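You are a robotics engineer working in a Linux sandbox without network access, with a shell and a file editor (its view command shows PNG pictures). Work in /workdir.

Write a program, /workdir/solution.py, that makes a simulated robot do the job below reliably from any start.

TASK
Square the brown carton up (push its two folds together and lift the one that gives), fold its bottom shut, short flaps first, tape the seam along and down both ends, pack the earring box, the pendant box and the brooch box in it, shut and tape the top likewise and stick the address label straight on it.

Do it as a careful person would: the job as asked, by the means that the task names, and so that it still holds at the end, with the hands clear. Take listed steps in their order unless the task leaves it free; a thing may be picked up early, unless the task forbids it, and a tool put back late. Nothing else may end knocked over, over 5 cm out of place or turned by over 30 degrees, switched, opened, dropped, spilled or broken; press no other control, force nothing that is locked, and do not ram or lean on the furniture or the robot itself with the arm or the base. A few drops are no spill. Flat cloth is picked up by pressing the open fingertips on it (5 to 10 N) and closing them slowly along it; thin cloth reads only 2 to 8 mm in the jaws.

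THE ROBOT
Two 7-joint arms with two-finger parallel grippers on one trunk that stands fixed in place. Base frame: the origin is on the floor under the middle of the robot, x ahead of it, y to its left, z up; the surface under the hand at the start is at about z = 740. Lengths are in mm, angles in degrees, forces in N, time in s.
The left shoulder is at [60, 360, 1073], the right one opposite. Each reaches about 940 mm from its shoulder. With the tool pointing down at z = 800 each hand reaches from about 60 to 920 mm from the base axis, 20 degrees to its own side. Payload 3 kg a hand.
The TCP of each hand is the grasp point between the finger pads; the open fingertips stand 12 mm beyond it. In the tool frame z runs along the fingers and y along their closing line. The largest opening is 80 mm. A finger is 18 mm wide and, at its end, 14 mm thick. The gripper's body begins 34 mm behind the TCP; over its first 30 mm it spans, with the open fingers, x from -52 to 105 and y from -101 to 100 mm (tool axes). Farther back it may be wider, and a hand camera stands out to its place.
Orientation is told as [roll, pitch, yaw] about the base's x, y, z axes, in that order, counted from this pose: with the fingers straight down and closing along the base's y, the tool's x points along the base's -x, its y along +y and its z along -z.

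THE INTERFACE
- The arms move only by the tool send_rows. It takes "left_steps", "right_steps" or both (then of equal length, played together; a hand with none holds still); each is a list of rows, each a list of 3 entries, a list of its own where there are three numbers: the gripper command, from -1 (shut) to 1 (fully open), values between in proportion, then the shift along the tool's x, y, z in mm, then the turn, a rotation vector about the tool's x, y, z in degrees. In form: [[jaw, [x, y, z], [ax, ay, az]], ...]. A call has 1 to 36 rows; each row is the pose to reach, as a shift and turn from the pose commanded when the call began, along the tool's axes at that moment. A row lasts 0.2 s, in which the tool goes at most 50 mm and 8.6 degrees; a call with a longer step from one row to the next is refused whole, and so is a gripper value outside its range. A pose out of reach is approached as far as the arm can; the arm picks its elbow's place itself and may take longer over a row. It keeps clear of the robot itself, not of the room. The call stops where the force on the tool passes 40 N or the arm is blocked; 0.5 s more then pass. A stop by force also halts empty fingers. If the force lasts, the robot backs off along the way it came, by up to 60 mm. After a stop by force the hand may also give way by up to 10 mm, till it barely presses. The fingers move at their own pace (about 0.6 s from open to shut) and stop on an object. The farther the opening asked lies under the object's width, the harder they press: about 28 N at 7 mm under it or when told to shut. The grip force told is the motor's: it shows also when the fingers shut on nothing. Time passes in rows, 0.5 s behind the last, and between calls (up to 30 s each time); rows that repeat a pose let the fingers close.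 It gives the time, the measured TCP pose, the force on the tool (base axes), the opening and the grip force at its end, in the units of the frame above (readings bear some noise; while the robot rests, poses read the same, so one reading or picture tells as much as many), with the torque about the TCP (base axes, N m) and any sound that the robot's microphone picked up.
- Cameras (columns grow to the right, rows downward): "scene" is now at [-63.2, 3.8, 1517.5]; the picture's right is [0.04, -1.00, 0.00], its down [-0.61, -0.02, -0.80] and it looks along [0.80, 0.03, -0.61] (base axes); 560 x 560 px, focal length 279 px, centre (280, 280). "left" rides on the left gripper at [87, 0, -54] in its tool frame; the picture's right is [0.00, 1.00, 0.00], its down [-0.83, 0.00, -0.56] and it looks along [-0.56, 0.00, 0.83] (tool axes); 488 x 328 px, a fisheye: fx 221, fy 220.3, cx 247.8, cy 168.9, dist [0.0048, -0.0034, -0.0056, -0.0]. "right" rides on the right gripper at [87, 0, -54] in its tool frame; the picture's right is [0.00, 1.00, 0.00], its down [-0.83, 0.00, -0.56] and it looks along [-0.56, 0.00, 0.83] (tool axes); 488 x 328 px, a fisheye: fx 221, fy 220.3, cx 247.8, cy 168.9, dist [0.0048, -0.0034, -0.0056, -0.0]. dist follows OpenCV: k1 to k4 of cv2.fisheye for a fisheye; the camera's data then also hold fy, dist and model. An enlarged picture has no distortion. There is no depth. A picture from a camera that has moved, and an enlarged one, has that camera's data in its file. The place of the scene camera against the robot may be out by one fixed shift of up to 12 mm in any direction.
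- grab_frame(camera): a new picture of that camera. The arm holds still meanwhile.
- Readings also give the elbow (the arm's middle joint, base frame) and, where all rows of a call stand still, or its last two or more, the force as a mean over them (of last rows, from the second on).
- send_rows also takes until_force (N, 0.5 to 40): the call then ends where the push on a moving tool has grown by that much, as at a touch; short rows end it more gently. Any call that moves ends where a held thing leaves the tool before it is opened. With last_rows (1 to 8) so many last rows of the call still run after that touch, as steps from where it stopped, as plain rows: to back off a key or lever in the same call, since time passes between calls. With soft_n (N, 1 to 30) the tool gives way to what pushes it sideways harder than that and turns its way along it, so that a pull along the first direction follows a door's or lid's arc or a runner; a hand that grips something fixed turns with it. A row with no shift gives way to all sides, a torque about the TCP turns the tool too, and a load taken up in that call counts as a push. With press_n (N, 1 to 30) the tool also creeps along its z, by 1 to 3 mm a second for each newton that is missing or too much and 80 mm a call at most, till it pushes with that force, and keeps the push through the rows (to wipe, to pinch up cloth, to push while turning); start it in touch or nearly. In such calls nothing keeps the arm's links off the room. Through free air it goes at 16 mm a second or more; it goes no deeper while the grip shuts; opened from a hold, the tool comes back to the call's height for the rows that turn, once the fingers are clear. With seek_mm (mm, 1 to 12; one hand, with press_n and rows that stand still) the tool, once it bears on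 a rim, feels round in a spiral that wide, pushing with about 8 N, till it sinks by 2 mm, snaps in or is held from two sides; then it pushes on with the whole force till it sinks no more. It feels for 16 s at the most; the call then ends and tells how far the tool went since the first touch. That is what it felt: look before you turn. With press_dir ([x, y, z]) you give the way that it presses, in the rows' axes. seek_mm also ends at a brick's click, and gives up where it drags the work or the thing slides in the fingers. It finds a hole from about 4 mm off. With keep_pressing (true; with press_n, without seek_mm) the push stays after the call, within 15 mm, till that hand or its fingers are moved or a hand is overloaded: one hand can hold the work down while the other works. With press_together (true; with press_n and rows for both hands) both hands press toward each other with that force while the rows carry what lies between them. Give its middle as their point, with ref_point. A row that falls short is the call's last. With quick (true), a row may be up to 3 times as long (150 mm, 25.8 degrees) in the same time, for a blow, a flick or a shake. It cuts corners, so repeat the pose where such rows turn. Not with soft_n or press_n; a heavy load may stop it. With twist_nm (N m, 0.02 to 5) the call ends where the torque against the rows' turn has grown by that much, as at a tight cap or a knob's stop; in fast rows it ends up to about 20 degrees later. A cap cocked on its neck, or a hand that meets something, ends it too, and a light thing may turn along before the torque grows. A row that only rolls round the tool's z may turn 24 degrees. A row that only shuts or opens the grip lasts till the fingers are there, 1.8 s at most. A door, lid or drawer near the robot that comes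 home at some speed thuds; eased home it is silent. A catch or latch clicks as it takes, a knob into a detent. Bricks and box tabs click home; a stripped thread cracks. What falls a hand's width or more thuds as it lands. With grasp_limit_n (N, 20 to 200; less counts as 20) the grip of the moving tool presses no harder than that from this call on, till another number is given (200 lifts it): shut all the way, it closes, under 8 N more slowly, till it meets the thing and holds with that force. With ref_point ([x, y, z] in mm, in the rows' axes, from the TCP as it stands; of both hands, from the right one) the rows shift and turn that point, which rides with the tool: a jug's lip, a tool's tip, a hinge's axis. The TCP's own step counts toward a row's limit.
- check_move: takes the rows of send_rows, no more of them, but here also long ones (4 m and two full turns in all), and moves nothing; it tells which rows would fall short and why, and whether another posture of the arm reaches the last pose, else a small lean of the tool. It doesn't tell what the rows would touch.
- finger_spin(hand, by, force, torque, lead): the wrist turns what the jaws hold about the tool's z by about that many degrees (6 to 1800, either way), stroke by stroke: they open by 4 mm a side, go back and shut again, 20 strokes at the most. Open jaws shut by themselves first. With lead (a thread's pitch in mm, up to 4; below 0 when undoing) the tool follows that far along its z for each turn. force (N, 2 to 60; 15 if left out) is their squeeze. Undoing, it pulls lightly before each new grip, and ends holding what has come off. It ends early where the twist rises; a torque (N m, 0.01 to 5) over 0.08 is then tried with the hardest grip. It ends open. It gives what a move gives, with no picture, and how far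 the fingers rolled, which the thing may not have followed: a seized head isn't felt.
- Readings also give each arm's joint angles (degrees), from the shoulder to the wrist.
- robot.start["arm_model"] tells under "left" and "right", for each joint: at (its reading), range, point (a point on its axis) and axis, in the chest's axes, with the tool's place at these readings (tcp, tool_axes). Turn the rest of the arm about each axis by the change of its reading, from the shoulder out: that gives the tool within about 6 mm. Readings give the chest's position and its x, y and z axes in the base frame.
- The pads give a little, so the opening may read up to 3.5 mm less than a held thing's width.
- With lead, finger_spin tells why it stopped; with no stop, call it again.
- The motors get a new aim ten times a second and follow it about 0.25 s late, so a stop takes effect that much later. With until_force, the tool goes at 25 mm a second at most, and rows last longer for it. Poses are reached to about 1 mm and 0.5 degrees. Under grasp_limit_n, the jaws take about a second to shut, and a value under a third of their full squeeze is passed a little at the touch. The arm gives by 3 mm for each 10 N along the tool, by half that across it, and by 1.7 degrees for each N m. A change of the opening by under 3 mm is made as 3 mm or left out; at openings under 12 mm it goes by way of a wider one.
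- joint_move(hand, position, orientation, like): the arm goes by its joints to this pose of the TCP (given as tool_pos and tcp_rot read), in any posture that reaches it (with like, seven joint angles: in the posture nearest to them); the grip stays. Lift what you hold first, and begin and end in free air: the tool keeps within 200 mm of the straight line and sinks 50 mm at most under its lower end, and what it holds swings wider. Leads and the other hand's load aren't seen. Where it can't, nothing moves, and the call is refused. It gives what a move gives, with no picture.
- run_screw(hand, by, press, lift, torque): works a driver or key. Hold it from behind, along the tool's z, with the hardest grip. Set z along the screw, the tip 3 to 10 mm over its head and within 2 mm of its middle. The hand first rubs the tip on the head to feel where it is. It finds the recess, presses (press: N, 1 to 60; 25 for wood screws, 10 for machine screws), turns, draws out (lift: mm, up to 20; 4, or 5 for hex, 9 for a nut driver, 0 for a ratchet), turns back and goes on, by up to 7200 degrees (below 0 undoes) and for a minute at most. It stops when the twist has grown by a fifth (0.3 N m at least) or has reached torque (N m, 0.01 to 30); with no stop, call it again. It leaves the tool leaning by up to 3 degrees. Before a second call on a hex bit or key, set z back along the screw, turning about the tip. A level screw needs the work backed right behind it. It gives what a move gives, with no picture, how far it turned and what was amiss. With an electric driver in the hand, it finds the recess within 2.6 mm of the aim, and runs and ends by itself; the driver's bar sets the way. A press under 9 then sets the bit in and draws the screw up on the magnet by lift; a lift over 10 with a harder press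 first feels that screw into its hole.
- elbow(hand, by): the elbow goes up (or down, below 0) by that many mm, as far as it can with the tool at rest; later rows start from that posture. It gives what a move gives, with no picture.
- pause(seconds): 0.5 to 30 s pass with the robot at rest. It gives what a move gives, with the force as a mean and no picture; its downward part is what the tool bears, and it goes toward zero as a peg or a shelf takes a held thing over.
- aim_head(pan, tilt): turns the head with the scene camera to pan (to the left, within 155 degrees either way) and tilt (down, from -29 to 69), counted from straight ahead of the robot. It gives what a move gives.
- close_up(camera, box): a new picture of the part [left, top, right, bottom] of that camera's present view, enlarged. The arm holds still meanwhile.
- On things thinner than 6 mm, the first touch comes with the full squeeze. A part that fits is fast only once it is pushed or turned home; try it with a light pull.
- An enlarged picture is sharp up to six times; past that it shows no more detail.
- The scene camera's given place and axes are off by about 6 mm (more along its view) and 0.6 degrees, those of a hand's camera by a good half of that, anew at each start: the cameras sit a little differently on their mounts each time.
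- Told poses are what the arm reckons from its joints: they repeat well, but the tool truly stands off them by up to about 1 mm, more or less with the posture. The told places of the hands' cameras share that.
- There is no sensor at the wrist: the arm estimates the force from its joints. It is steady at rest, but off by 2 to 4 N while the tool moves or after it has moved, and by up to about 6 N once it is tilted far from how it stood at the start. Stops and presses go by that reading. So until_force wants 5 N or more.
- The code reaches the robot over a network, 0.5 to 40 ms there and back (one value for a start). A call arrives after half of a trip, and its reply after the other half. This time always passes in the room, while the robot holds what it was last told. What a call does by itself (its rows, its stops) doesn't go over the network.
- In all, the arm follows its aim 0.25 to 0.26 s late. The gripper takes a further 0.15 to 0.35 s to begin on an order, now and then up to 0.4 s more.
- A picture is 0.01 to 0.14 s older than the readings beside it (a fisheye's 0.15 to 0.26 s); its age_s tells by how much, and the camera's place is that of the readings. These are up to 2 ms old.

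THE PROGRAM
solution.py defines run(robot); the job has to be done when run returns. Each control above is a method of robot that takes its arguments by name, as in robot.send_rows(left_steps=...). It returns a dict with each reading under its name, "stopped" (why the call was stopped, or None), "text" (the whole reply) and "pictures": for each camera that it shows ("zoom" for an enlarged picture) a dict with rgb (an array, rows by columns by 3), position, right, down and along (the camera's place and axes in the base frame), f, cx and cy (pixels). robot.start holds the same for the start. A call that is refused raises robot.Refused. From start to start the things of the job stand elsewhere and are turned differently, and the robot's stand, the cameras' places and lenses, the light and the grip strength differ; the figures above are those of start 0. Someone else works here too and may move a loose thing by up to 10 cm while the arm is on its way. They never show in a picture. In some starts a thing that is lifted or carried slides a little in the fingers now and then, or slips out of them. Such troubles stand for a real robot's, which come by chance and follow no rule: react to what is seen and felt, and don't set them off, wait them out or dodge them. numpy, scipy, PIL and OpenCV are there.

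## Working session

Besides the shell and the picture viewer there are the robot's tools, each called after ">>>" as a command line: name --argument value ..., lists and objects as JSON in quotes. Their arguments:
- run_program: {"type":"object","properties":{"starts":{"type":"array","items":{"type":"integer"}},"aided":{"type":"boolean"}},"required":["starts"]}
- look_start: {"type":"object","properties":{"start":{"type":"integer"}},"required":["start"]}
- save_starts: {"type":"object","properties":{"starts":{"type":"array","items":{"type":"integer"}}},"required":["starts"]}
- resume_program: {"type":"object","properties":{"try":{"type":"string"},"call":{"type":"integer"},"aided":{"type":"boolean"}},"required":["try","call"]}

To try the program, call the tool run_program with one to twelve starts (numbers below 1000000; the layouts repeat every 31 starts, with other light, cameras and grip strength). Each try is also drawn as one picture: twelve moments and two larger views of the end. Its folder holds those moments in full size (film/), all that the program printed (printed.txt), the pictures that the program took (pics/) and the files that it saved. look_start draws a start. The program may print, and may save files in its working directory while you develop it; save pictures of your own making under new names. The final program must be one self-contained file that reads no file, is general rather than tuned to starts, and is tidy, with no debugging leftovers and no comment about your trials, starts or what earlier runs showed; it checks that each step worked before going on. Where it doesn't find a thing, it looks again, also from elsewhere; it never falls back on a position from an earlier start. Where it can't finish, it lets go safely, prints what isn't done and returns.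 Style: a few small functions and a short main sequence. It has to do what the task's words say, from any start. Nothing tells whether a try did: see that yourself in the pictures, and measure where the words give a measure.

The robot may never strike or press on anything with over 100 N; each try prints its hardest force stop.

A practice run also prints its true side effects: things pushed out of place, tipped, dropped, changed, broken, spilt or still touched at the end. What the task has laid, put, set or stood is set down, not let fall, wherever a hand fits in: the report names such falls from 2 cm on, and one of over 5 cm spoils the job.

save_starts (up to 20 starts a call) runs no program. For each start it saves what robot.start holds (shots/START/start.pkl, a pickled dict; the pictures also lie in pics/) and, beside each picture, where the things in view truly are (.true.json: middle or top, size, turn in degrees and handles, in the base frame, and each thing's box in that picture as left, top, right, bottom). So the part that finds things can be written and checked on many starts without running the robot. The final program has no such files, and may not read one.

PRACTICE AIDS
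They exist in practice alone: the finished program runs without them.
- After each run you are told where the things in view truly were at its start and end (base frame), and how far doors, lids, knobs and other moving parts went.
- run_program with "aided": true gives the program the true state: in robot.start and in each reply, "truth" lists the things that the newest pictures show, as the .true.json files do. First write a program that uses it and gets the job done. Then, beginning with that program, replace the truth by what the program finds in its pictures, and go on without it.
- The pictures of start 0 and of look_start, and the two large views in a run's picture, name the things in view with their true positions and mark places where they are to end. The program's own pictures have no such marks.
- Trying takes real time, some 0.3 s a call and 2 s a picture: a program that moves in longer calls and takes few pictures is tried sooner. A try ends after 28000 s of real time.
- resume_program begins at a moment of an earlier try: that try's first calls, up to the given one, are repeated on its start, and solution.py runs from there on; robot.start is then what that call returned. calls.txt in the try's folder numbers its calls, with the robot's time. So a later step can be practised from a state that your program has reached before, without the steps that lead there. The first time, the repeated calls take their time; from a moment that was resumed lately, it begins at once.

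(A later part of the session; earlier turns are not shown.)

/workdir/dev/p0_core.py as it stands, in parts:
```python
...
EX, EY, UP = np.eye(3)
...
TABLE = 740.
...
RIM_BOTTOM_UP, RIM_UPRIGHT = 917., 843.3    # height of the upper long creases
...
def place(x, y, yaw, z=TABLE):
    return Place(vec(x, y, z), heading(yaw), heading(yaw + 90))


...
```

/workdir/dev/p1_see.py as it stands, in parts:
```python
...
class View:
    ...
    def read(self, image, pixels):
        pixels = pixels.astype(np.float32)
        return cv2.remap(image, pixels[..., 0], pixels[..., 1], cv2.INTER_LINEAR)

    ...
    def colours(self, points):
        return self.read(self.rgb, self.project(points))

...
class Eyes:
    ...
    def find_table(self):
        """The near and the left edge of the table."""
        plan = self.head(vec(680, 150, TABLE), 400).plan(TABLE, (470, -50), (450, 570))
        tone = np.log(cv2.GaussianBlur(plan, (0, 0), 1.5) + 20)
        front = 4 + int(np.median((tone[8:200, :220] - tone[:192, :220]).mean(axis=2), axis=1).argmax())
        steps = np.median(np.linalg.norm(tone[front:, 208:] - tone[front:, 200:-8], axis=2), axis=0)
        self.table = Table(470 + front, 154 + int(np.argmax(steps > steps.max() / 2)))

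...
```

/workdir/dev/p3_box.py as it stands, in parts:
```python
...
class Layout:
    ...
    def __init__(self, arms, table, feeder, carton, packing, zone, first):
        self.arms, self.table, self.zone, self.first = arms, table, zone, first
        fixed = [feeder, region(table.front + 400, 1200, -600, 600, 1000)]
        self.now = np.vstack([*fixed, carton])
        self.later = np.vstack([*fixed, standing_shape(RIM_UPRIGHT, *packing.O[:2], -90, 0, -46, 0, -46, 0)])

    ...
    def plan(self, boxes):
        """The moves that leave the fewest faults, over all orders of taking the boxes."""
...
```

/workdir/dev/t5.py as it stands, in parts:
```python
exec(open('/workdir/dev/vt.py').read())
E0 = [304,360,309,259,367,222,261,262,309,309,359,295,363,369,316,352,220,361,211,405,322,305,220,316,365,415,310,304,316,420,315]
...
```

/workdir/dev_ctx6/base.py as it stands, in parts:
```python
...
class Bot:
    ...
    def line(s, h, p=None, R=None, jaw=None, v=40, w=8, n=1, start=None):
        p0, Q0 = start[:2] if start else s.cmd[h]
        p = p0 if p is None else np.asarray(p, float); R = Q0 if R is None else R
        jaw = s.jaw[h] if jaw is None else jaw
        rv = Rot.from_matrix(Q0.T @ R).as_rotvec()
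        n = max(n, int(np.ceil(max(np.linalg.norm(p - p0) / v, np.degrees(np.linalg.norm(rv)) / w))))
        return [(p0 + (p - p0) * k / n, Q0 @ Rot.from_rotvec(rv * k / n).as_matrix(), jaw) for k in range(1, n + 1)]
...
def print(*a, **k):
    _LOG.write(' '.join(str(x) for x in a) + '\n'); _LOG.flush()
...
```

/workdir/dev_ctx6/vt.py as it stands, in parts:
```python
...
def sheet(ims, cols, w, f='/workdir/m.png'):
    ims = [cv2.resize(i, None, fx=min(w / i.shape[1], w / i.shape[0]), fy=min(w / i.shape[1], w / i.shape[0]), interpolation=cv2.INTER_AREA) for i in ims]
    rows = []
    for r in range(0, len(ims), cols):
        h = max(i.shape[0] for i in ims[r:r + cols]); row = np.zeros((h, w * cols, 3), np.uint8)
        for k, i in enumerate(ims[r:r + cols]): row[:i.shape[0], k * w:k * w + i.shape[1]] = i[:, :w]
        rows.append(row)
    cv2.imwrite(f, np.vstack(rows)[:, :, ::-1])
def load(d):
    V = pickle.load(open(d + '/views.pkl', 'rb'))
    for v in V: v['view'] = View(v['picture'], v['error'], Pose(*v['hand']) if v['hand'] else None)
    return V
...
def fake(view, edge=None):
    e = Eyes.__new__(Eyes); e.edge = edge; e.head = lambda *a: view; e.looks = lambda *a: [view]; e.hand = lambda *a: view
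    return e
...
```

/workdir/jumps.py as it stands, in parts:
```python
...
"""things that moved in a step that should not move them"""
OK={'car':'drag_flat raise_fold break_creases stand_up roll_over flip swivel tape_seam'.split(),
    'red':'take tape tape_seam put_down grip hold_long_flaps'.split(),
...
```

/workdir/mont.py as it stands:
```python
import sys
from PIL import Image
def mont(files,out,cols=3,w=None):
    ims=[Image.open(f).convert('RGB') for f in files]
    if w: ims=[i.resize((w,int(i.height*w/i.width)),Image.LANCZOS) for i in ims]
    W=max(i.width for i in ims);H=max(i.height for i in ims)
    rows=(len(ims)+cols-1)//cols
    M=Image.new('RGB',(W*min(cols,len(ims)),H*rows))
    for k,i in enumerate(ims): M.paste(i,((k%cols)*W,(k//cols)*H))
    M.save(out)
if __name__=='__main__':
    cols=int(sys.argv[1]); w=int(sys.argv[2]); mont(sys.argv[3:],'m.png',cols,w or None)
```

```bash
cd /workdir && cat dev/vt.py && for d in runs/061_*; do echo -n "$(basename $d): "; grep -E "HEARD" $d/log.txt | sed -E 's/ lF.*HEARD//; s/STOP.*//; s/tape_seam/ts/' | tr '\n' '|' | tr -s ' '; grep "   tape " $d/log.txt | tr -d '\n' | tr -s ' '; echo; done
```

```text
import sys, pickle, glob, time, os, json
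for f in ('p0_core', 'p1_see', 'p2_do', 'p3_box'): exec(open('/workdir/dev/%s.py' % f).read())
np.set_printoptions(precision=1, suppress=True, linewidth=200)
os.chdir('/workdir')
def overlay(view, blocks, S=2, crop=True):
    im = cv2.resize(view.picture['rgb'], None, fx=S, fy=S, interpolation=cv2.INTER_CUBIC).copy()
    m = view.match(blocks, 2); s = m.samples
    pp = view.project(on_blocks(blocks, s)[0])
    for p, a in zip(pp, m.met):
        cv2.circle(im, tuple(int(round(((v + .5) * S - .5) * 8)) for v in p), 10, (0, 255, 0) if a else (255, 0, 0), -1, cv2.LINE_AA, 3)
    if crop and len(pp):
        lo = np.maximum((pp.min(0) * S - 25).astype(int), 0); hi = (pp.max(0) * S + 25).astype(int); im = im[lo[1]:hi[1], lo[0]:hi[0]]
    return im
def sheet(ims, cols, w, f='/workdir/m.png'):
    ims = [cv2.resize(i, None, fx=min(w / i.shape[1], w / i.shape[0]), fy=min(w / i.shape[1], w / i.shape[0]), interpolation=cv2.INTER_AREA) for i in ims]
    rows = []
    for r in range(0, len(ims), cols):
        h = max(i.shape[0] for i in ims[r:r + cols]); row = np.zeros((h, w * cols, 3), np.uint8)
        for k, i in enumerate(ims[r:r + cols]): row[:i.shape[0], k * w:k * w + i.shape[1]] = i[:, :w]
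        rows.append(row)
    cv2.imwrite(f, np.vstack(rows)[:, :, ::-1])
def load(d):
    V = pickle.load(open(d + '/views.pkl', 'rb'))
    for v in V: v['view'] = View(v['picture'], v['error'], Pose(*v['hand']) if v['hand'] else None)
    return V
def true_box(v, n):
    t = v['truth'].get(n)
    return t and vec(*t['centre'][:2], t['yaw'] + 90 * (n == 'pendant box'))
def fake(view, edge=None):
    e = Eyes.__new__(Eyes); e.edge = edge; e.head = lambda *a: view; e.looks = lambda *a: [view]; e.hand = lambda *a: view
    return e
SH = []
_refine = refine
def refine(*a, **k):
    r = _refine(*a, **k); SH.append(round(r[1], 2)); return r
def shares():
    s = list(map(float, SH)); SH.clear(); return s
def layout(s):
    T = {}
    for c in ('scene', 'left', 'right'):
        for t in json.load(open(f'/workdir/shots/{s}/pics/000_{c}.true.json'))['things']: T[t['name']] = t
    return T
061_start100: #191 ts:7 rip |#192 ts:8 rip |#193 ts:9 rip, rip, rip |#197 ts:12 rip, rip, rip, rip, rip rip |#200 ts:17 rip, rip, rip |#201 ts:19 snap |#339 ts:7 rip |#340 ts:8 rip, rip |#341 ts:9 rip, rip, rip |#345 ts:12 rip, rip, rip, rip, rip rip, rip |#348 ts:17 rip, rip |#349 ts:19 snap | tape 60 tape 70
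061_start101: #251 ts:7 rip |#252 ts:8 rip, rip |#253 ts:9 rip, rip |#254 ts:10 rip |#257 ts:12 rip, rip, rip, rip, rip rip |#260 ts:17 rip, rip, rip |#261 ts:19 snap |#398 ts:7 rip |#399 ts:8 rip |#400 ts:9 rip, rip |#402 ts:11 rip |#404 ts:12 rip, rip, rip, rip, rip rip |#407 ts:17 rip, rip, rip |#408 ts:19 snap | tape 62 tape 70
061_start102: #383 put_down:2 thud |#506 ts:7 rip |#507 ts:8 rip |#508 ts:9 rip, rip, rip |#512 ts:12 rip, rip, rip, rip, rip |#515 ts:17 rip, rip |#516 ts:19 snap |#669 ts:7 rip |#670 ts:8 rip |#671 ts:9 rip, rip, rip |#675 ts:12 rip, rip, rip, rip, rip |#678 ts:17 rip, rip |#679 ts:19 snap | tape 62 tape 70
061_start107:  tape 0
061_start116: #279 ts:7 rip |#280 ts:8 rip |#281 ts:9 rip |#285 ts:12 rip, rip, rip, rip rip |#288 ts:17 rip, rip |#289 ts:19 snap | tape 62
061_start122: #236 ts:7 rip |#237 ts:8 rip |#238 ts:9 rip |#239 ts:10 rip |#242 ts:12 rip, rip, rip, rip, rip rip, rip |#245 ts:17 rip, rip, rip |#246 ts:19 snap |#302 lower_in:7 thud |#453 ts:7 rip |#454 ts:8 rip |#455 ts:9 rip |#456 ts:10 rip |#459 ts:12 rip, rip, rip, rip, rip rip, rip |#462 ts:17 rip, rip, rip |#463 ts:19 snap | tape 62 tape 70
061_start93: #162 ts:6 thud |
061_start94: #236 ts:7 rip |#237 ts:8 rip |#238 ts:9 rip, rip, rip |#242 ts:12 rip, rip, rip, rip, rip rip |#245 ts:17 rip, rip, rip |#246 ts:19 snap |#408 ts:7 rip |#409 ts:8 rip, rip |#410 ts:9 rip, rip, rip |#414 ts:12 rip, rip, rip, rip, rip rip |#417 ts:17 rip, rip |#418 ts:19 snap | tape 64 tape 70
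061_start95: #194 ts:7 rip |#195 ts:8 rip, rip |#196 ts:9 rip, rip, rip |#200 ts:12 rip, rip, rip, rip, rip |#203 ts:17 rip, rip, rip |#204 ts:19 snap |#356 ts:7 rip |#357 ts:8 rip, rip |#358 ts:9 rip, rip, rip |#362 ts:12 rip, rip, rip, rip, rip rip, rip |#365 ts:17 rip, rip |#366 ts:19 snap | tape 62 tape 70
061_start96: #211 ts:7 rip |#212 ts:8 rip |#213 ts:9 rip, rip |#217 ts:12 rip, rip, rip, rip, rip rip, rip |#220 ts:17 rip, rip, rip |#221 ts:19 snap |#398 ts:7 rip |#399 ts:8 rip, rip |#400 ts:9 rip, rip |#404 ts:12 rip, rip, rip, rip, rip rip, rip |#407 ts:17 rip, rip |#408 ts:19 snap | tape 62 tape 70
061_start97: #195 ts:7 rip |#196 ts:8 rip |#197 ts:9 rip, rip, rip |#201 ts:12 rip, rip, rip, rip, rip |#204 ts:17 rip, rip |#205 ts:19 snap |#341 ts:7 rip |#342 ts:8 rip, rip |#343 ts:9 rip, rip, rip |#347 ts:12 rip, rip, rip, rip, rip |#350 ts:17 rip, rip |#351 ts:19 snap | tape 62 tape 70
061_start99: #207 ts:7 rip |#208 ts:8 rip |#209 ts:9 rip, rip |#213 ts:12 rip, rip, rip, rip, rip |#216 ts:17 rip, rip, rip |#217 ts:19 snap |#384 ts:7 rip |#385 ts:8 rip, rip |#386 ts:9 rip, rip, rip |#390 ts:12 rip, rip, rip, rip, rip rip, rip |#393 ts:17 rip, rip |#394 ts:19 snap | tape 62 tape 70
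```

```bash
cd /workdir && cat > dev/t17.py <<'E'
exec(open('/workdir/dev/vt.py').read())
"""near end wall, rectified: after 1st tape, after flip, at the end"""
ims=[]
for d in sys.argv[1:]:
    V=load(d); S=[(v,t) for v in V for t in v['told'] if t[0]=='standing' and v['camera']=='scene']
    shut=[(v,t) for v,t in S if len(t[1])==3]
    up=[(v,t) for v,t in S if t[3]==RIM_UPRIGHT]
    for v,t in shut[:1]+up[:1]+(shut[-1:] if len(shut)>1 else []):
        c=place(*t[1][:3],t[3]); O,X,Y=c
        a,b=np.meshgrid(np.arange(90,-90,-.75),np.arange(-20,125,.75))
        im=v['view'].colours(O-X*113.5+a[...,None]*Y-b[...,None]*UP+UP*3.5).astype(np.uint8).copy()
        for z in (0,50,100): cv2.line(im,(0,int((z+20)/.75)),(12,int((z+20)/.75)),(0,255,0))
        cv2.putText(im,d.split('start')[1],(15,15),0,.5,(255,255,255))
        ims.append(im)
sheet(ims,6,195)
E
python3 dev/t17.py runs/061_start{94,100,101,102,122,95,96,99}
```

```text
(no output)
```

View /workdir/m.png

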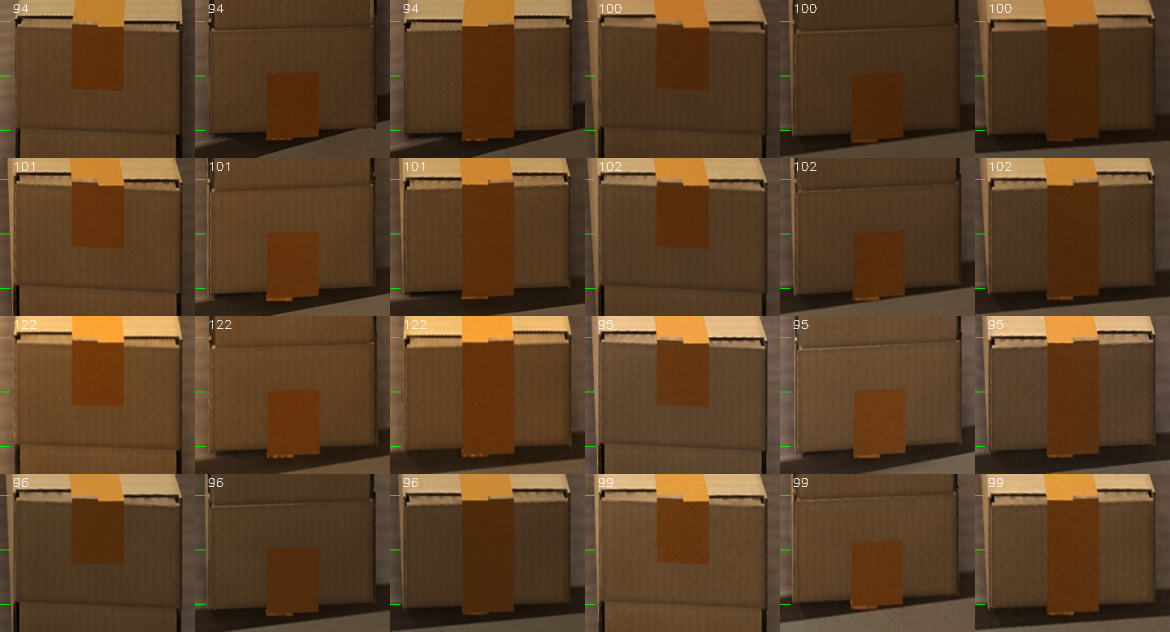

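```bash
cd /workdir && ls pics | head -30; grep -il placard -r dev/*.py | head; python3 - <<'E'
import pickle,cv2,numpy as np
exec(open('/workdir/dev/vt.py').read())
V=load('runs/061_start94')
print([(v['n'],v['camera'][0]) for v in V][:20])
E
ls runs | head -20
```

```text
dev/p1_see.py
[(2, 's'), (5, 'r'), (8, 'r'), (11, 'r'), (15, 'l'), (18, 'l'), (20, 's'), (21, 's'), (22, 's'), (25, 'r'), (28, 'r'), (30, 's'), (31, 's'), (77, 'l'), (89, 's'), (90, 's'), (93, 'l'), (97, 'l'), (107, 's'), (108, 's')]
003_start0
004_start0
005_start7
006_start7
007_start21
008_start21
009_start21
010_start21
011_start21
012_start21
013_start21
014_start21
015_start21
016_start0
017_start0
018_start21
019_start21
020_start21
021_start21
022_start21
```

```bash
cd /workdir && ls runs/003_start0/pics runs/004_start0/pics runs/005_start7/pics | grep -v json | tr '\n' ' '
```

```text
runs/003_start0/pics: 000_left.png 000_right.png 000_scene.png 002_zoom.png 003_zoom.png 004_zoom.png 005_zoom.png 006_zoom.png 007_zoom.png 008_zoom.png 009_zoom.png  runs/004_start0/pics: 000_left.png 000_right.png 000_scene.png 002_right.png 003_zoom.png 004_zoom.png 005_zoom.png 009_right.png 010_zoom.png 011_zoom.png 017_right.png 018_zoom.png 019_zoom.png 023_left.png 024_zoom.png  runs/005_start7/pics: 000_left.png 000_right.png 000_scene.png 003_scene.png 004_zoom.png 006_scene.png 007_zoom.png 010_scene.png 011_zoom.png 013_scene.png 014_zoom.png 018_scene.png 019_zoom.png 021_scene.png 022_zoom.png 
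```

```bash
cd /workdir && python3 mont.py 3 400 runs/004_start0/pics/{003,004,005,010,011,018}_zoom.png
```

```text
(no output)
```

View /workdir/m.png

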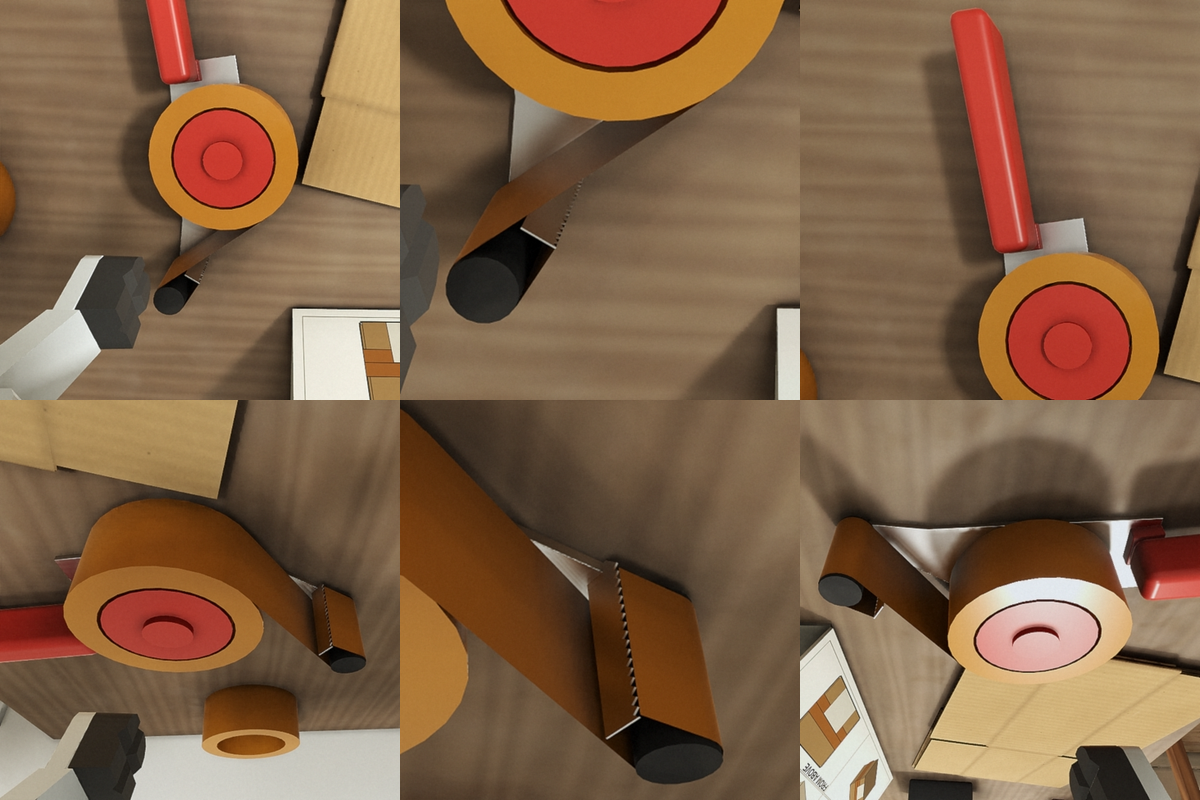

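```bash
cd /workdir && python3 mont.py 4 300 runs/003_start0/pics/00{2,3,4,5,6,7,8,9}_zoom.png
```

```text
(no output)
```

View /workdir/m.png

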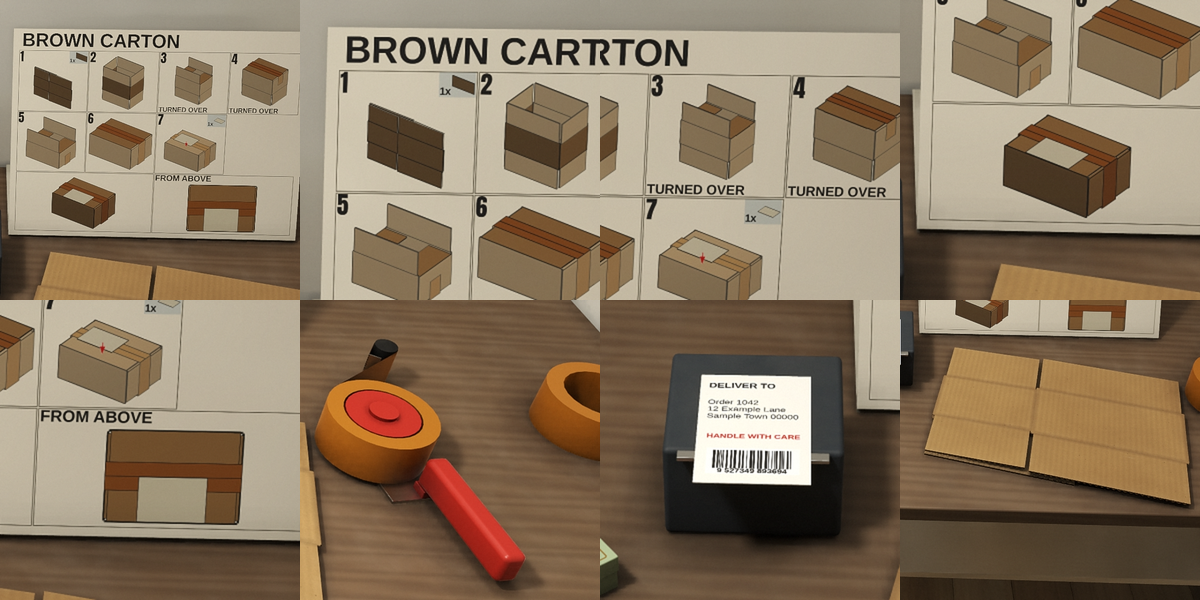

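```bash
cd /workdir && for d in 061_start100 061_start122 060_start45; do echo "## $d"; grep -B3 -A7 -m1 "broke the call" runs/$d/log.txt | cut -c1-200 | sed -E 's/(Bb|Fb|Lw|Rb|Lb|Bt|Ft|Lt|Rt)=[-0-9]+ //g; s/(add|ear|pen|red):[^ ]*//g'; done; grep -n -i "broke\|refus" runs/061_start100/calls.txt runs/061_start122/calls.txt runs/060_start45/calls.txt | head
```

```text
## 061_start100
#373 lay_label:12 lF[0 2 -2]w14 rF[-3 -1 20]w0 bro:633,-249,792/177/90   bro:634,-160,818/-93/0   
#374 lay_label:13 lF[1 3 0]w14 rF[-3 -1 20]w0 bro:633,-249,792/177/90   bro:634,-160,818/-93/0   
#375 lay_label:14 lF[1 1 -2]w14 rF[3 0 2]w0 bro:633,-249,792/177/90   bro:634,-160,817/-93/0   
#376 park:3 lF[0 1 -1]w78 rF[1 -1 0]w75 bro:633,-249,792/177/90   bro:634,-160,817/-93/0  
TROUBLE a move was stopped: the controller broke the call off; the robot may have moved lF[0 1 -1]w78 rF[1 -1 0]w75 bro:633,-249,792/177/90  
#378 grip:5 lF[-1 2 -1]w78 rF[1 -1 0]w75 bro:633,-249,792/177/90   bro:634,-160,817/-93/0  
#379 let_go:6 lF[2 0 -3]w78 rF[2 0 1]w75 bro:633,-249,792/177/90   bro:634,-160,817/-93/0  
#380 grip:5 lF[2 0 -3]w78 rF[2 0 1]w80 bro:633,-249,792/177/90   bro:634,-160,817/-93/0  
#381 let_go:6 lF[1 0 -3]w78 rF[0 -1 1]w80 bro:633,-249,792/177/90   bro:634,-160,817/-93/0  
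#382 park:3 lF[1 0 -1]w78 rF[0 0 1]w80 bro:633,-249,792/177/90   bro:634,-160,817/-93/0   
#383 park:3 lF[1 0 -1]w78 rF[0 0 0]w80 bro:633,-249,792/177/90   bro:634,-160,817/-93/0   
## 061_start122
#487 lay_label:12 lF[0 -2 -2]w14 rF[-7 -2 18]w0 bro:633,-164,792/176/90   bro:639,-77,818/86/0   
#488 lay_label:13 lF[2 -2 -2]w14 rF[-7 -2 18]w0 bro:634,-164,792/176/90   bro:639,-77,817/86/0   
#489 lay_label:14 lF[0 -2 -2]w14 rF[-1 -1 -2]w0 bro:633,-164,792/176/90   bro:639,-77,818/86/0   
#490 park:3 lF[1 -1 -1]w75 rF[0 -1 -1]w75 bro:633,-164,792/176/90   bro:639,-77,818/86/0    STOP the con
TROUBLE a move was stopped: the controller broke the call off; the robot may have moved lF[1 -1 -1]w75 rF[0 -1 -1]w75 bro:633,-164,792/176/90   br
#492 grip:5 lF[1 -1 -1]w80 rF[0 -1 -1]w75 bro:633,-164,792/176/90   bro:639,-77,818/86/0    
#493 let_go:6 lF[2 -1 -1]w80 rF[0 -1 -1]w75 bro:633,-164,792/176/90   bro:639,-77,818/86/0    
#494 grip:5 lF[2 -1 -1]w80 rF[0 -1 -1]w80 bro:633,-164,792/176/90   bro:639,-77,818/86/0    
#495 let_go:6 lF[1 0 -1]w80 rF[-1 -1 -3]w80 bro:633,-164,792/176/90   bro:639,-77,818/86/0    
#496 park:3 lF[1 0 0]w80 rF[1 2 -1]w80  bro:633,-164,792/176/90   bro:639,-77,818/86/0    
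#497 park:3 lF[1 0 0]w80 rF[1 2 -1]w80  bro:633,-164,792/176/90   bro:639,-77,818/86/0    
## 060_start45
#426 lay_label:12 lF[2 0 -2]w14 rF[-6 1 18]w0 bro:635,-257,792/176/90   bro:640,-170,818/-93/0   
#427 lay_label:13 lF[3 -1 1]w14 rF[-4 1 17]w0 bro:635,-258,792/176/90   bro:640,-170,817/-93/0   
#428 lay_label:14 lF[3 1 0]w14 rF[-1 0 -1]w0 bro:635,-258,792/176/90   bro:640,-170,817/-93/0   
TROUBLE the controller broke the call off; the robot may have moved lF[3 1 0]w14 rF[-1 0 -1]w0 bro:635,-258,792/176/90   bro:64
#430 grip:5 lF[1 1 1]w26 rF[1 1 0]w80 bro:635,-258,792/176/90   bro:640,-170,817/-93/0   
#431 let_go:6 lF[3 0 1]w26 rF[1 1 0]w80 bro:635,-258,792/176/90   bro:640,-170,817/-93/0   
#432 grip:5 lF[3 0 1]w26 rF[1 1 0]w80 bro:635,-258,792/176/90   bro:640,-170,817/-93/0   
#433 let_go:6 lF[3 0 1]w26 rF[0 0 -2]w80 bro:635,-258,792/176/90   bro:640,-170,817/-93/0   
TROUBLE the controller broke the call off; the robot may have moved lF[3 0 1]w26 rF[0 0 -2]w80 bro:635,-258,792/176/90   bro:640,-170,817/-93/0 a
#435 grip:5 lF[0 2 0]w38 rF[1 0 0]w80 bro:635,-258,792/176/90   bro:640,-170,817/-93/0   
#436 let_go:6 lF[1 -1 0]w38 rF[1 0 1]w80 bro:635,-258,792/176/90   bro:640,-170,817/-93/0   
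```

```bash
cd /workdir && sed -n 372,384p runs/061_start100/calls.txt; echo; grep -n "lay_label:14" -A3 runs/061_start101/log.txt | cut -c1-80; sed -n 434,440p runs/061_start101/calls.txt; grep -c joint_move runs/061_*/calls.txt; grep -B12 -A6 "TROUBLE the fingers" runs/061_start96/log.txt | cut -c1-200 | sed -E 's/(Bb|Fb|Lw|Rb|Lb)=[-0-9]+ //g; s/(add|ear|pen|red):[^ ]*//g'
```

```text
372 872.8 s send_rows
373 875.3 s send_rows
374 878.8 s send_rows
375 880.5 s send_rows
376 888.2 s pause
377 888.2 s close_up
378 889.6 s send_rows
379 891.5 s send_rows
380 893.0 s send_rows
381 894.9 s send_rows
382 896.6 s send_rows
383 897.7 s send_rows
384 897.7 s close_up

370:#434 lay_label:14 lF[3 0 -2]w14 rF[0 3 1]w0 Bt=90 Ft=90 Lt=90 Lw=88 Rt=90 br
371-#435 park:3 lF[0 0 0]w80 rF[0 2 1]w80 Ft=90 Lt=90 Rt=90 bro:634,-243,792/175
372-   see #436 s standing [ 640 -165   -6] 0.76,0.79,0.82 err [-0.3  1.4 -0.9]
373-   see #437 s address label [ 640 -129   -7] 1.00 err [ 1.4  1.7 -0.6]
434 910.4 s send_rows
435 917.8 s send_rows
436 917.8 s close_up
437 919.4 s close_up
438 920.3 s close_up
439 925.1 s send_rows
440 932.8 s send_rows
runs/061_start100/calls.txt:4
runs/061_start101/calls.txt:4
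runs/061_start102/calls.txt:6
runs/061_start107/calls.txt:5
runs/061_start116/calls.txt:2
runs/061_start122/calls.txt:5
runs/061_start93/calls.txt:3
runs/061_start94/calls.txt:8
runs/061_start95/calls.txt:6
runs/061_start96/calls.txt:9
runs/061_start97/calls.txt:6
runs/061_start99/calls.txt:4
#265 swivel:17 lF[-2 -2 -1]w30 rF[-3 0 1]w79 Bt=-41 Ft=-45 bro:669,-92,792/-92/90   bro:755,211,756/0/0   
#266 park:3 lF[0 -4 -1]w80 rF[-2 1 1]w79 Bt=-41 bro:669,-92,792/-92/90   bro:755,211,756/0/0    
   see #267 s standing [593 -93 -92 -41   2 -50   2] 0.83,0.85,0.85 err [ 0.6 -3.8  0.4]
   see #268 s earring box [583 210  90] 0.90,0.45,0.91,0.89 err [-0.6 -0.4  0.1]
   see #268 s pendant box [680 157  47] 0.88,0.88,0.40,0.88,0.44,0.45 err [-0.9 -0.3 -0.2]
   see #268 s brooch box [754 210   0] 0.51,0.86,0.87,0.54,0.40,0.35 err [-0.7 -0.7  0.5]
   plan [0, 0, 0]
#270 take_box:2 lF[-2 -2 1]w74 rF[-3 1 1]w79 Bt=-41 Ft=-45 bro:669,-92,792/-92/90   bro:755,211,756/0/0   
   see #272 l earring box [583 209   0] 0.92 err [-1.  -1.4 -0.2]
#273 take:2 lF[-1 -1 -1]w74 rF[-3 1 1]w79 Bt=-41 Ft=-45 bro:669,-92,792/-92/90   bro:755,211,756/0/0   
#274 take:3 lF[-2 -1 -1]w74 rF[-3 1 1]w79 Bt=-41 Ft=-45 bro:669,-92,792/-92/90   bro:755,211,756/0/0   
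#275 grip:5 lF[-1 -1 -1]w50 rF[-3 1 1]w79 Bt=-41 Ft=-45 bro:669,-92,792/-92/90   bro:755,211,756/0/0   
TROUBLE the fingers hold nothing of the right width lF[-1 -1 -1]w50 rF[-3 1 1]w79 Bt=-41 Ft=-45 bro:669,-92,792/-92/90   bro:755,211,756/0/0 
#277 grip:5 lF[-1 -1 -1]w62 rF[-3 1 1]w79 Bt=-41 Ft=-45 bro:669,-92,792/-92/90   bro:755,211,756/0/0   
#278 let_go:6 lF[-1 0 -1]w62 rF[-3 1 1]w79 Bt=-41 Ft=-45 bro:669,-92,792/-92/90   bro:755,211,756/0/0   
#279 grip:5 lF[-2 0 0]w62 rF[-3 1 1]w79 Bt=-41 Ft=-45 bro:669,-92,792/-92/90   bro:755,211,756/0/0   
#280 let_go:6 lF[-1 0 0]w62 rF[-2 2 -1]w79 Bt=-41 Ft=-45 bro:669,-92,792/-92/90   bro:755,211,756/0/0   
#282 park:3 lF[-1 -3 -1]w80 rF[-3 0 0]w79 Bt=-41 bro:669,-92,792/-92/90   bro:755,211,756/0/0    
#283 park:3 lF[-2 -3 -1]w80 rF[-3 0 0]w79 Bt=-41 bro:669,-92,792/-92/90   bro:755,211,756/0/0    
```

```bash
cd /workdir && grep -A12 "== #112 square_up" runs/061_start97/log.txt | cut -c1-200 | sed -E 's/(Bb|Fb|Rb|Lb)=[-0-9]+ //g; s/(add|ear|pen|red):[^ ]*//g';  grep -B1 "== #112 square_up" runs/061_start97/log.txt; grep -A9 "== #2.. open_wide" runs/061_start96/log.txt | cut -c1-200 | sed -E 's/(Bb|Fb|Rb|Lb)=[-0-9]+ //g; s/(add|ear|pen|red):[^ ]*//g'; for d in runs/061_*; do echo -n "$(basename $d) "; grep -m1 "break_creases:18" $d/log.txt | cut -c1-90 | cut -d' ' -f3-; done
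```

```text
== #112 square_up t=173 18:10:01
#113 break_creases:16 lF[0 1 0]w80 rF[0 -4 -2]w36 Lw=25 bro:626,-153,742/-90/0   bro:663,312,756/90/0   
#114 break_creases:17 lF[1 1 0]w80 rF[1 -4 -1]w36 Lw=24 bro:626,-153,742/-90/0   bro:663,312,756/90/0   
#115 break_creases:18 lF[-1 8 -1]w80 rF[3 -11  2]w37 Lw=55 bro:627,-130,752/-89/6   bro:663,312,756/90/0   STOP stopped in row 22 (left han
TROUBLE a move was stopped: stopped in row 22 (left hand): the force on the tool passed its limit at 40 N (the readings are from after the stop); the commanded pose is now the measured one lF[-1 8 -1]
#118 grip:5 lF[-1 3 0]w80 rF[2 -9 -1]w35 Lw=44 bro:627,-123,759/-90/9   bro:663,312,756/90/0   
#119 let_go:6 lF[1 -1 -1]w80 rF[2 -4 -2]w37 Lw=40 bro:626,-114,760/-89/10   bro:663,312,756/90/0   
#120 grip:5 lF[1 -1 -1]w80 rF[2 -4 -2]w49 Lw=40 bro:626,-114,758/-89/8   bro:663,312,756/90/0   
#121 let_go:6 lF[1 -1 -1]w80 rF[0 -3 -1]w49 Lw=24 bro:626,-107,742/-89/0   bro:663,312,756/90/0   
#122 park:3 lF[0 0 0]w80 rF[-1 0 1]w78  bro:626,-107,742/-89/0   bro:663,312,756/90/0    
#124 park:3 lF[0 0 1]w80 rF[-1 0 0]w78  bro:626,-107,742/-89/0   bro:663,312,756/90/0    
   see #125 s lying [ 626 -108  -89   24] 0.27,0.84 err [-0.1 -0.7 -0.2]
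#126 break_creases:16 lF[0 1 0]w80 rF[0 -4 -1]w36 Lw=24 bro:626,-107,742/-89/0   bro:663,312,756/90/0   
   see #112 s lying [ 626 -154  -89   26] 0.82 err [-0.3 -0.6  0.6]
== #112 square_up t=173 18:10:01
== #250 open_wide t=503 18:16:38
#251 spread_long_flaps:7 lF[-2 -2 0]w58 rF[-1 1 2]w58 Lw=87 bro:642,-101,792/-6/90   bro:755,211,756/0/0   
#252 spread_long_flaps:8 lF[-2 -3 0]w58 rF[-2 2 1]w55 Bt=-2 Ft=-2 Lw=87 bro:641,-102,792/-5/90   bro:755,211,756/0/0   
#253 spread_long_flaps:9 lF[-1 -3 4]w55 rF[-1 3 6]w55 Bt=-98 Ft=-93 Lw=87 bro:639,-114,792/-5/90   bro:755,211,756/0/0   
#254 spread_long_flaps:10 lF[-1 -2 1]w55 rF[-1 -1 0]w55 Bt=-43 Ft=-45 Lw=87 bro:636,-139,792/-5/90   bro:755,211,756/0/0   
#255 spread_long_flaps:11 lF[-2 -4 0]w55 rF[-1 0 -1]w55 Bt=-42 Ft=-45 Lw=87 bro:636,-136,792/-5/84   bro:755,211,756/0/0   
#256 park:3 lF[-2 0 0]w79 rF[-2 1 1]w79 Bt=-41 Ft=-45 Lw=87 bro:635,-142,792/-5/90   bro:755,211,756/0/0    
   see #257 s standing [ 631 -219   -5  -41   -2  -45    3] 0.15,0.29,0.28,0.86,0.87,0.85 err [ 2.2 -0.4 -0.2]
== #257 ('earring box',) t=525 18:17:10
   see #258 s earring box [583 210   0] 0.91,0.57 err [-0.6 -0.4  0.1]
061_start100 lF[3 7 -4]w80 rF[4 -11  4]w40 Lw=67 bro:627,-167,746/-90/2 ear:664,2
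061_start101 lF[0 4 -3]w80 rF[1 -3 4]w40 Lw=71 bro:630,-164,744/-90/1 ear:588,260
061_start102 lF[-2 6 -4]w80 rF[3 -8 4]w39 Lw=71 bro:624,-155,744/-90/1 ear:652,16
061_start107 lF[0 6 -1]w80 rF[-2 -5 1]w41 Lw=71 bro:625,-169,744/-89/1 ear:584,26
061_start116 lF[-4 3 27]w79 rF[-1 -9 1]w40 Lw=65 bro:677,-111,747/-90/3 ear:674,4
061_start122 lF[-1 9 1]w78 rF[-2 -15 -1]w40 Lw=62 bro:627,-75,748/-88/4 ear:672,2
061_start93 lF[2 7 -1]w78 rF[-2 -9 0]w41 Lw=68 bro:628,-161,746/-91/2 ear:585,260
061_start94 lF[-1 6 -2]w80 rF[0 -7 2]w40 Lw=69 bro:675,-105,745/-89/2 ear:636,31
061_start95 lF[-2 6 0]w78 rF[0 -8 0]w40 Lw=71 bro:628,-165,745/-91/1 ear:587,260
061_start96 lF[-4 5 -1]w79 rF[-1 -9 3]w41 Lw=66 bro:620,-164,747/-89/3 ear:584,2
061_start97 lF[-1 8 -1]w80 rF[3 -11  2]w37 Lw=55 bro:627,-130,752/-89/6 ear:583,
061_start99 lF[1 3 0]w79 rF[-1 -3 1]w36 Lw=76 bro:629,-175,742/-92/0 ear:653,165
```

```bash
cd /workdir && cat dev/t5.py && cat dev/kin.py | head -60 && python3 dev/t5.py 23 && grep -E "see #(3[0-9]|1[0-6][0-9]) |plan|gun" runs/061_start116/log.txt | cut -c1-150 | head -40
```

```text
exec(open('/workdir/dev/vt.py').read())
E0 = [304,360,309,259,367,222,261,262,309,309,359,295,363,369,316,352,220,361,211,405,322,305,220,316,365,415,310,304,316,420,315]
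ims = []
def draw(im, blocks, col):
    for b in blocks:
        pts = np.array([b[3] + (np.array(s) * b[4]) @ b[:3] for s in product((-1, 1), repeat=3)])
        h = cv2.convexHull(np.c_[450 - pts[:, 1], 1000 - pts[:, 0]].astype(np.int32) // 2); cv2.polylines(im, [h], True, col, 1)
class A:
    K = set()
    def reaches(s, hand, way):
        A.K.add((hand, np.round([p.p for p in way]).tobytes(), way[0].R.round(2).tobytes())); return 'SEED' not in os.environ or all(np.linalg.norm(p.p - p.R[:, 2] * 210 - vec(60, SIDE[hand] * 360, 1073)) < 790 for p in way) and int(abs(way[0].R.sum()) * 7 + 3 * len(hand)) % 7
for s in map(int, sys.argv[1:]) if sys.argv[1:] else range(31):
    T = layout(s); t0 = time.time(); table = Table((582 if s in (1,10,12,15,23,25) else 530) + int(os.environ.get('SEED', 0)) % 5, E0[s])
    ci = T['brown carton inside']; flat = place(*(vec(*ci['top'][:2], 0) + heading(ci['yaw'] + 90) * 45)[:2], ci['yaw'])
    L = T['address label']; label = place(*L['centre'][:2], L['yaw'] + 90, 815)
    boxes = {n: vec(*T[n]['centre'][:2], T[n]['yaw'] + 90 * (n == 'pendant box')) for n in BOXES}
    gy = [-562,-506,-555,-660,-520,-680,-643,-620,-550,-555,-467,-632,-505,-543,-605,-575,-700,-533,-690,-518,-600,-595,-675,-600,-530,-542,-548,-622,-545,-485,-578][s] + 16
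    P = Places(table, Pose(vec(700, gy - 16, 769), DOWN, 0))
    fixed = np.vstack([feeder_shape(label), lying_shape(*flat.O[:2], bearing(flat.X))])
    zone = P.work_zone(flat); out = []
    im = np.zeros((260, 400, 3), np.uint8); draw(im, zone, (60, 60, 60)); draw(im, fixed, (200, 150, 50)); draw(im, region(table.front, 1100, -600, table.left), (255,255,255))
    rs = np.random.RandomState(int(os.environ.get('SEED', 0)) * 100 + s)
    def disturb(carton):
        if 'SEED' not in os.environ: return
        for _ in range(30):
            n = list(boxes)[rs.randint(len(boxes))]; at = boxes[n] + heading(rs.uniform(0, 360)) * rs.uniform(30, 100) + (0, 0, rs.uniform(-15, 15))
            obs = np.vstack([feeder_shape(label), carton, region(table.front + 390, 1200, -600, 600), region(0, 1200, table.left, 900), region(0, table.front, -600, 900)] + [box_shape(*o) for o in boxes.items() if o[0] != n])
            if gap(box_shape(n, at), obs) > 8: boxes[n] = at; return
    disturb(lying_shape(*flat.O[:2], bearing(flat.X)))
    for n in boxes: draw(im, box_shape(n, boxes[n]), (255, 60, 60))
    def arrange(lay):
        for it in range(9):
            q = lay.plan(boxes)
            if not q: break
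            f, n, g, to = q[0]; out.append('%s:%s%s%d' % (n[:3], 'PULL' * (f is pull_box), g.hand[0], g.tilt)); boxes[n] = to
        f = [lay.fault(n, boxes) for n in boxes]
        if any(f): out.append('LEFT%s' % f)
    arrange(Layout(A(), table, feeder_shape(label), lying_shape(*flat.O[:2], bearing(flat.X)), P.packing, zone, 'earring box'))
    for n in boxes: draw(im, box_shape(n, boxes[n]), (60, 255, 60))
    out.append('|'); arrange(Layout(A(), table, feeder_shape(label), lying_shape(*P.flat.O[:2], -90), P.packing, P.work_zone(P.flat), 'earring box'))
    for n in BOXES:
        if n[0] == 'e': disturb(standing_shape(RIM_UPRIGHT, *P.packing.O[:2], -90, 0, -46, 0, -46, 0))
        out.append('|'); lay = Layout(A(), table, feeder_shape(label), standing_shape(RIM_UPRIGHT, *P.packing.O[:2], -90, 0, -46, 0, -46, 0), P.packing, P.packing_zone(), n); arrange(lay)
        if lay.fault(n, boxes): out.append('FAIL')
        del boxes[n]
    cv2.putText(im, str(s), (360, 20), 0, .6, (255, 255, 255)); ims.append(im)
    print(s, int(P.flat.O[1]), *out, '%.0fs' % (time.time() - t0), len(A.K), flush=True); A.K.clear()
sheet(ims, 3, 400) if len(ims) < 10 else sheet(ims, 5, 240)
import pickle, numpy as np
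import builtins
from base import *
print=builtins.print
M=pickle.load(open('/workdir/shots/0/start.pkl','rb'))['arm_model']
CH=A(0,0,1073)
def _r(a,t):
    K=np.array([[0,-a[2],a[1]],[a[2],0,-a[0]],[-a[1],a[0],0]]); return np.eye(3)+np.sin(t)*K+(1-np.cos(t))*K@K
def fk(h,q,full=False):
    m=M[h]; R=np.eye(3); t=CH.copy(); P=[];Ax=[]
    for i in range(7):
        a=unit(m['axis'][i]); c=np.array(m['point'][i]); Q=_r(a,np.radians(q[i]-m['at'][i]))
        P.append(R@c+t); Ax.append(R@a); t=R@(c-Q@c)+t; R=R@Q
    p=R@np.array(m['tcp'])+t; T=R@np.array(m['tool_axes']).T
    return (p,T,np.array(P),np.array(Ax)) if full else (p,T)
def ik(h,p,R,q0,it=80,center=0.3):
    q=np.array(q0,float); rg=np.array(M[h]['range']); mid=rg.mean(1); half=(rg[:,1]-rg[:,0])/2
    for k in range(it):
        pp,T,P,Ax=fk(h,q,True)
        e=np.r_[(p-pp)/300,Rot.from_matrix(R@T.T).as_rotvec()]
        J=np.vstack([np.cross(Ax,pp-P).T/300,Ax.T])
        Ji=J.T@np.linalg.inv(J@J.T+1e-3*np.eye(6))
        g=-center*((q-mid)/half)**7*(k<it-10)
        dq=Ji@e+(np.eye(7)-np.linalg.pinv(J)@J)@g
        dq*=min(1,0.3/ (np.abs(dq).max()+1e-9))
        q=np.clip(q+np.degrees(dq),rg[:,0],rg[:,1])
    pp,T=fk(h,q)
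    return q,np.linalg.norm(pp-p)+300*np.linalg.norm(Rot.from_matrix(R@T.T).as_rotvec()),np.minimum(q-rg[:,0],rg[:,1]-q).min()
def sols(h,p,R,n=24,seed=0):
    rs=np.random.RandomState(seed); rg=np.array(M[h]['range']); out=[]
    for k in range(n):
        q0=rs.uniform(rg[:,0],rg[:,1])*A(.3,.5,.3,1,1,1,1)
        q,e,m=ik(h,p,R,q0)
        if e<2 and abs(q[0])<110 and abs(q[2])<110 and not any(np.abs(q-o[0]).max()<40 for o in out): out.append((q,m))
    return sorted(out,key=lambda o:-o[1])
def track(h,path,q0):
    q=q0;worst=999;err=0;Q=[]
    for i,(p,R) in enumerate(path):
        q,e,m=ik(h,p,R,q,it=80 if i==0 else 30); worst=min(worst,m);err=max(err,e);Q.append(q)
    return np.array(Q),err,worst
if __name__=='__main__':
    print(fk('right',[-9, 11, 12, 135, 94, 76, 71]),rpy2R([-79.4, 51.7, 179.9]))
23 -138 ear:PULLr10 bro:PULLr42 ear:l0 pen:l0 bro:l45 | | | | 6s 59
#23 gun:3 lF[-1 -2 0]w80 rF[0 -1 -1]w52  bro:705,-203,742/-77/0 ear:758,-5,755/154/0 pen:696,188,754/-93/0 bro:877,-12,756/0/0 add:838,142,815/-83/0 r
   see #25 r red tape gun [ 906 -588   -2]  err [-8.6 -1.   0.1]
#26 gun:6 lF[0 1 2]w80 rF[0 0 0]w52  bro:705,-203,742/-77/0 ear:758,-5,755/154/0 pen:696,188,754/-93/0 bro:877,-12,756/0/0 add:838,142,815/-83/0 red:9
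   see #28 r red tape gun [ 907 -589   -1]  err [-7.6 -1.6  0.8]
   see #30 s lying [ 706 -203  -77    2] 0.78 err [ 0.5 -0.5 -0.3]
   see #31 s earring box [758  -5  64] 0.64,0.83,0.58,0.65,0.57,0.55 err [ 0.4  0.2 -0. ]
   see #31 s pendant box [698 188 177] 0.52,0.97,0.97,0.70,0.70,0.70 err [ 1.6  0.2 -0.3]
   see #31 s brooch box [878 -13   0] 0.93,0.57,0.65,0.93,0.65,0.54 err [ 1.2 -0.6 -0.1]
   plan [6, 2, 5] pull ear r2/10 [697  30  63]; pull bro l1/35 [860 -42   0];
   see #135 r earring box [757  -5  64] 0.88 err [-0.8  0.3  0. ]
   see #140 s lying [ 706 -203  -77    2] 0.79 err [ 0.5 -0.3 -0.3]
   see #141 s earring box [699  30  68] 0.64,0.86,0.58,0.65,0.57,0.55 err [ 0.3  0.5 -0.7]
   see #141 s pendant box [698 188 177] 0.56,0.97,0.97,0.70,0.70,0.70 err [ 1.6  0.2 -0.3]
   see #141 s brooch box [878 -13   0] 0.97,0.65,0.97,0.66,0.65,0.53 err [ 1.2 -0.6 -0. ]
   plan [3, 2, 5] pull bro l1/35 [860 -42   0];
   see #144 l brooch box [876 -12   0] 0.98 err [-0.8 -0.  -0.1]
   see #149 s lying [ 706 -203  -77    2] 0.78 err [ 0.5 -0.4 -0.3]
   see #150 s earring box [699  30 158] 0.57,0.86,0.58,0.65,0.57,0.55 err [ 0.2  0.5 -0.8]
   see #150 s pendant box [698 188 177] 0.46,0.96,0.96,0.70,0.70,0.70 err [ 1.6  0.2 -0.3]
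   see #150 s brooch box [862 -43 177] 0.94,0.65,0.95,0.67,0.63,0.54 err [ 0.8 -0.7 -0.3]
   plan [3, 2, 2]
   see #156 s lying [ 673 -137  -84    2] 0.85 err [ 0.9 -0.4 -0.3]
   see #157 s earring box [699  30  68] 0.56,0.85,0.58,0.66,0.57,0.56 err [ 0.2  0.5 -0.8]
   see #157 s pendant box [698 188 177] 0.59,0.97,0.97,0.70,0.70,0.70 err [ 1.6  0.2 -0.3]
   see #157 s brooch box [862 -43 177] 0.96,0.96,0.65,0.70,0.65,0.54 err [ 0.8 -0.8 -0.3]
   plan [3, 2, 2]
   see #165 s lying [ 676 -136  -90    2] 0.91 err [ 1.  -0.3 -0.8]
   see #166 s earring box [699  30  68] 0.65,0.85,0.58,0.65,0.57,0.53 err [ 0.3  0.4 -0.7]
   see #166 s pendant box [698 188 177] 0.44,0.97,0.97,0.70,0.70,0.70 err [ 1.6  0.2 -0.3]
   see #166 s brooch box [862 -43 176] 0.96,0.96,0.65,0.61,0.65,0.53 err [ 0.8 -0.8 -0.5]
   plan [3, 2, 2]
   plan [3, 2, 0]
#250 gun:3 lF[0 -2 0]w80 rF[-2 0 -3]w52 Bb=44 Lb=88 Lw=88 Rb=88 bro:704,-62,866/166/90 ear:673,36,755/154/0 pen:696,188,754/-93/0 bro:861,-42,756/-3/0
   see #252 r red tape gun [ 907 -588   -2]  err [-8.3 -1.   0.1]
#253 gun:6 lF[0 0 0]w80 rF[0 -1 -1]w52 Bb=44 bro:704,-62,866/166/90 ear:673,36,755/154/0 pen:696,188,754/-93/0 bro:861,-42,756/-3/0 add:838,142,815/-8
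   see #255 r red tape gun [ 907 -589   -1]  err [-8.1 -1.6  0.8]
#264 gun:3 lF[0 0 1]w80 rF[2 -3 -1]w52 Bb=44 Lb=88 Lw=88 Rb=88 bro:704,-62,866/166/90 ear:673,36,755/154/0 pen:696,188,754/-93/0 bro:861,-42,756/-3/0 
   see #266 r red tape gun [ 814 -586   -2]  err [-7.5 -1.  -0.6]
#267 gun:6 lF[1 -1 0]w80 rF[-1 -2 -2]w52 Bb=44 bro:704,-62,866/166/90 ear:673,36,755/154/0 pen:696,188,754/-93/0 bro:861,-42,756/-3/0 add:838,142,815/
   see #269 r red tape gun [ 814 -586   -1]  err [-6.5 -0.9  0.3]
```

```bash
cd /workdir && cat > dev/t18.py <<'E'
exec(open('/workdir/dev/vt.py').read())
E0 = [304,360,309,259,367,222,261,262,309,309,359,295,363,369,316,352,220,361,211,405,322,305,220,316,365,415,310,304,316,420,315]
ims=[]
for d in sys.argv[1:]:
    V=load(d); v=[v for v in V if v['camera']=='scene'][2]; s=int(d.split('start')[1])
    e=fake(v['view']); e.find_table(); print(s,s%31,e.table,E0[s%31])
    im=v['view'].plan(TABLE,(470,-50),(450,570)).astype(np.uint8).copy()
    cv2.line(im,(0,e.table.front-470),(40,e.table.front-470),(0,255,0),2); cv2.line(im,(e.table.left+50,0),(e.table.left+50,40),(0,255,0),2)
    ims.append(np.ascontiguousarray(im[::-1,::-1]))
sheet(ims,4,290)
E
python3 dev/t18.py runs/061_* runs/060_start85 runs/060_start{43,46,59}
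```

```text
100 7 Table(front=533, left=261) 262
101 8 Table(front=538, left=311) 309
102 9 Table(front=533, left=310) 309
107 14 Table(front=533, left=311) 316
116 23 Table(front=585, left=221) 316
122 29 Table(front=537, left=409) 420
93 0 Table(front=536, left=310) 304
94 1 Table(front=584, left=361) 360
95 2 Table(front=537, left=310) 309
96 3 Table(front=534, left=260) 259
97 4 Table(front=533, left=361) 367
99 6 Table(front=533, left=260) 261
85 23 Table(front=584, left=312) 316
43 12 Table(front=586, left=361) 363
46 15 Table(front=585, left=360) 352
59 28 Table(front=534, left=311) 316
```

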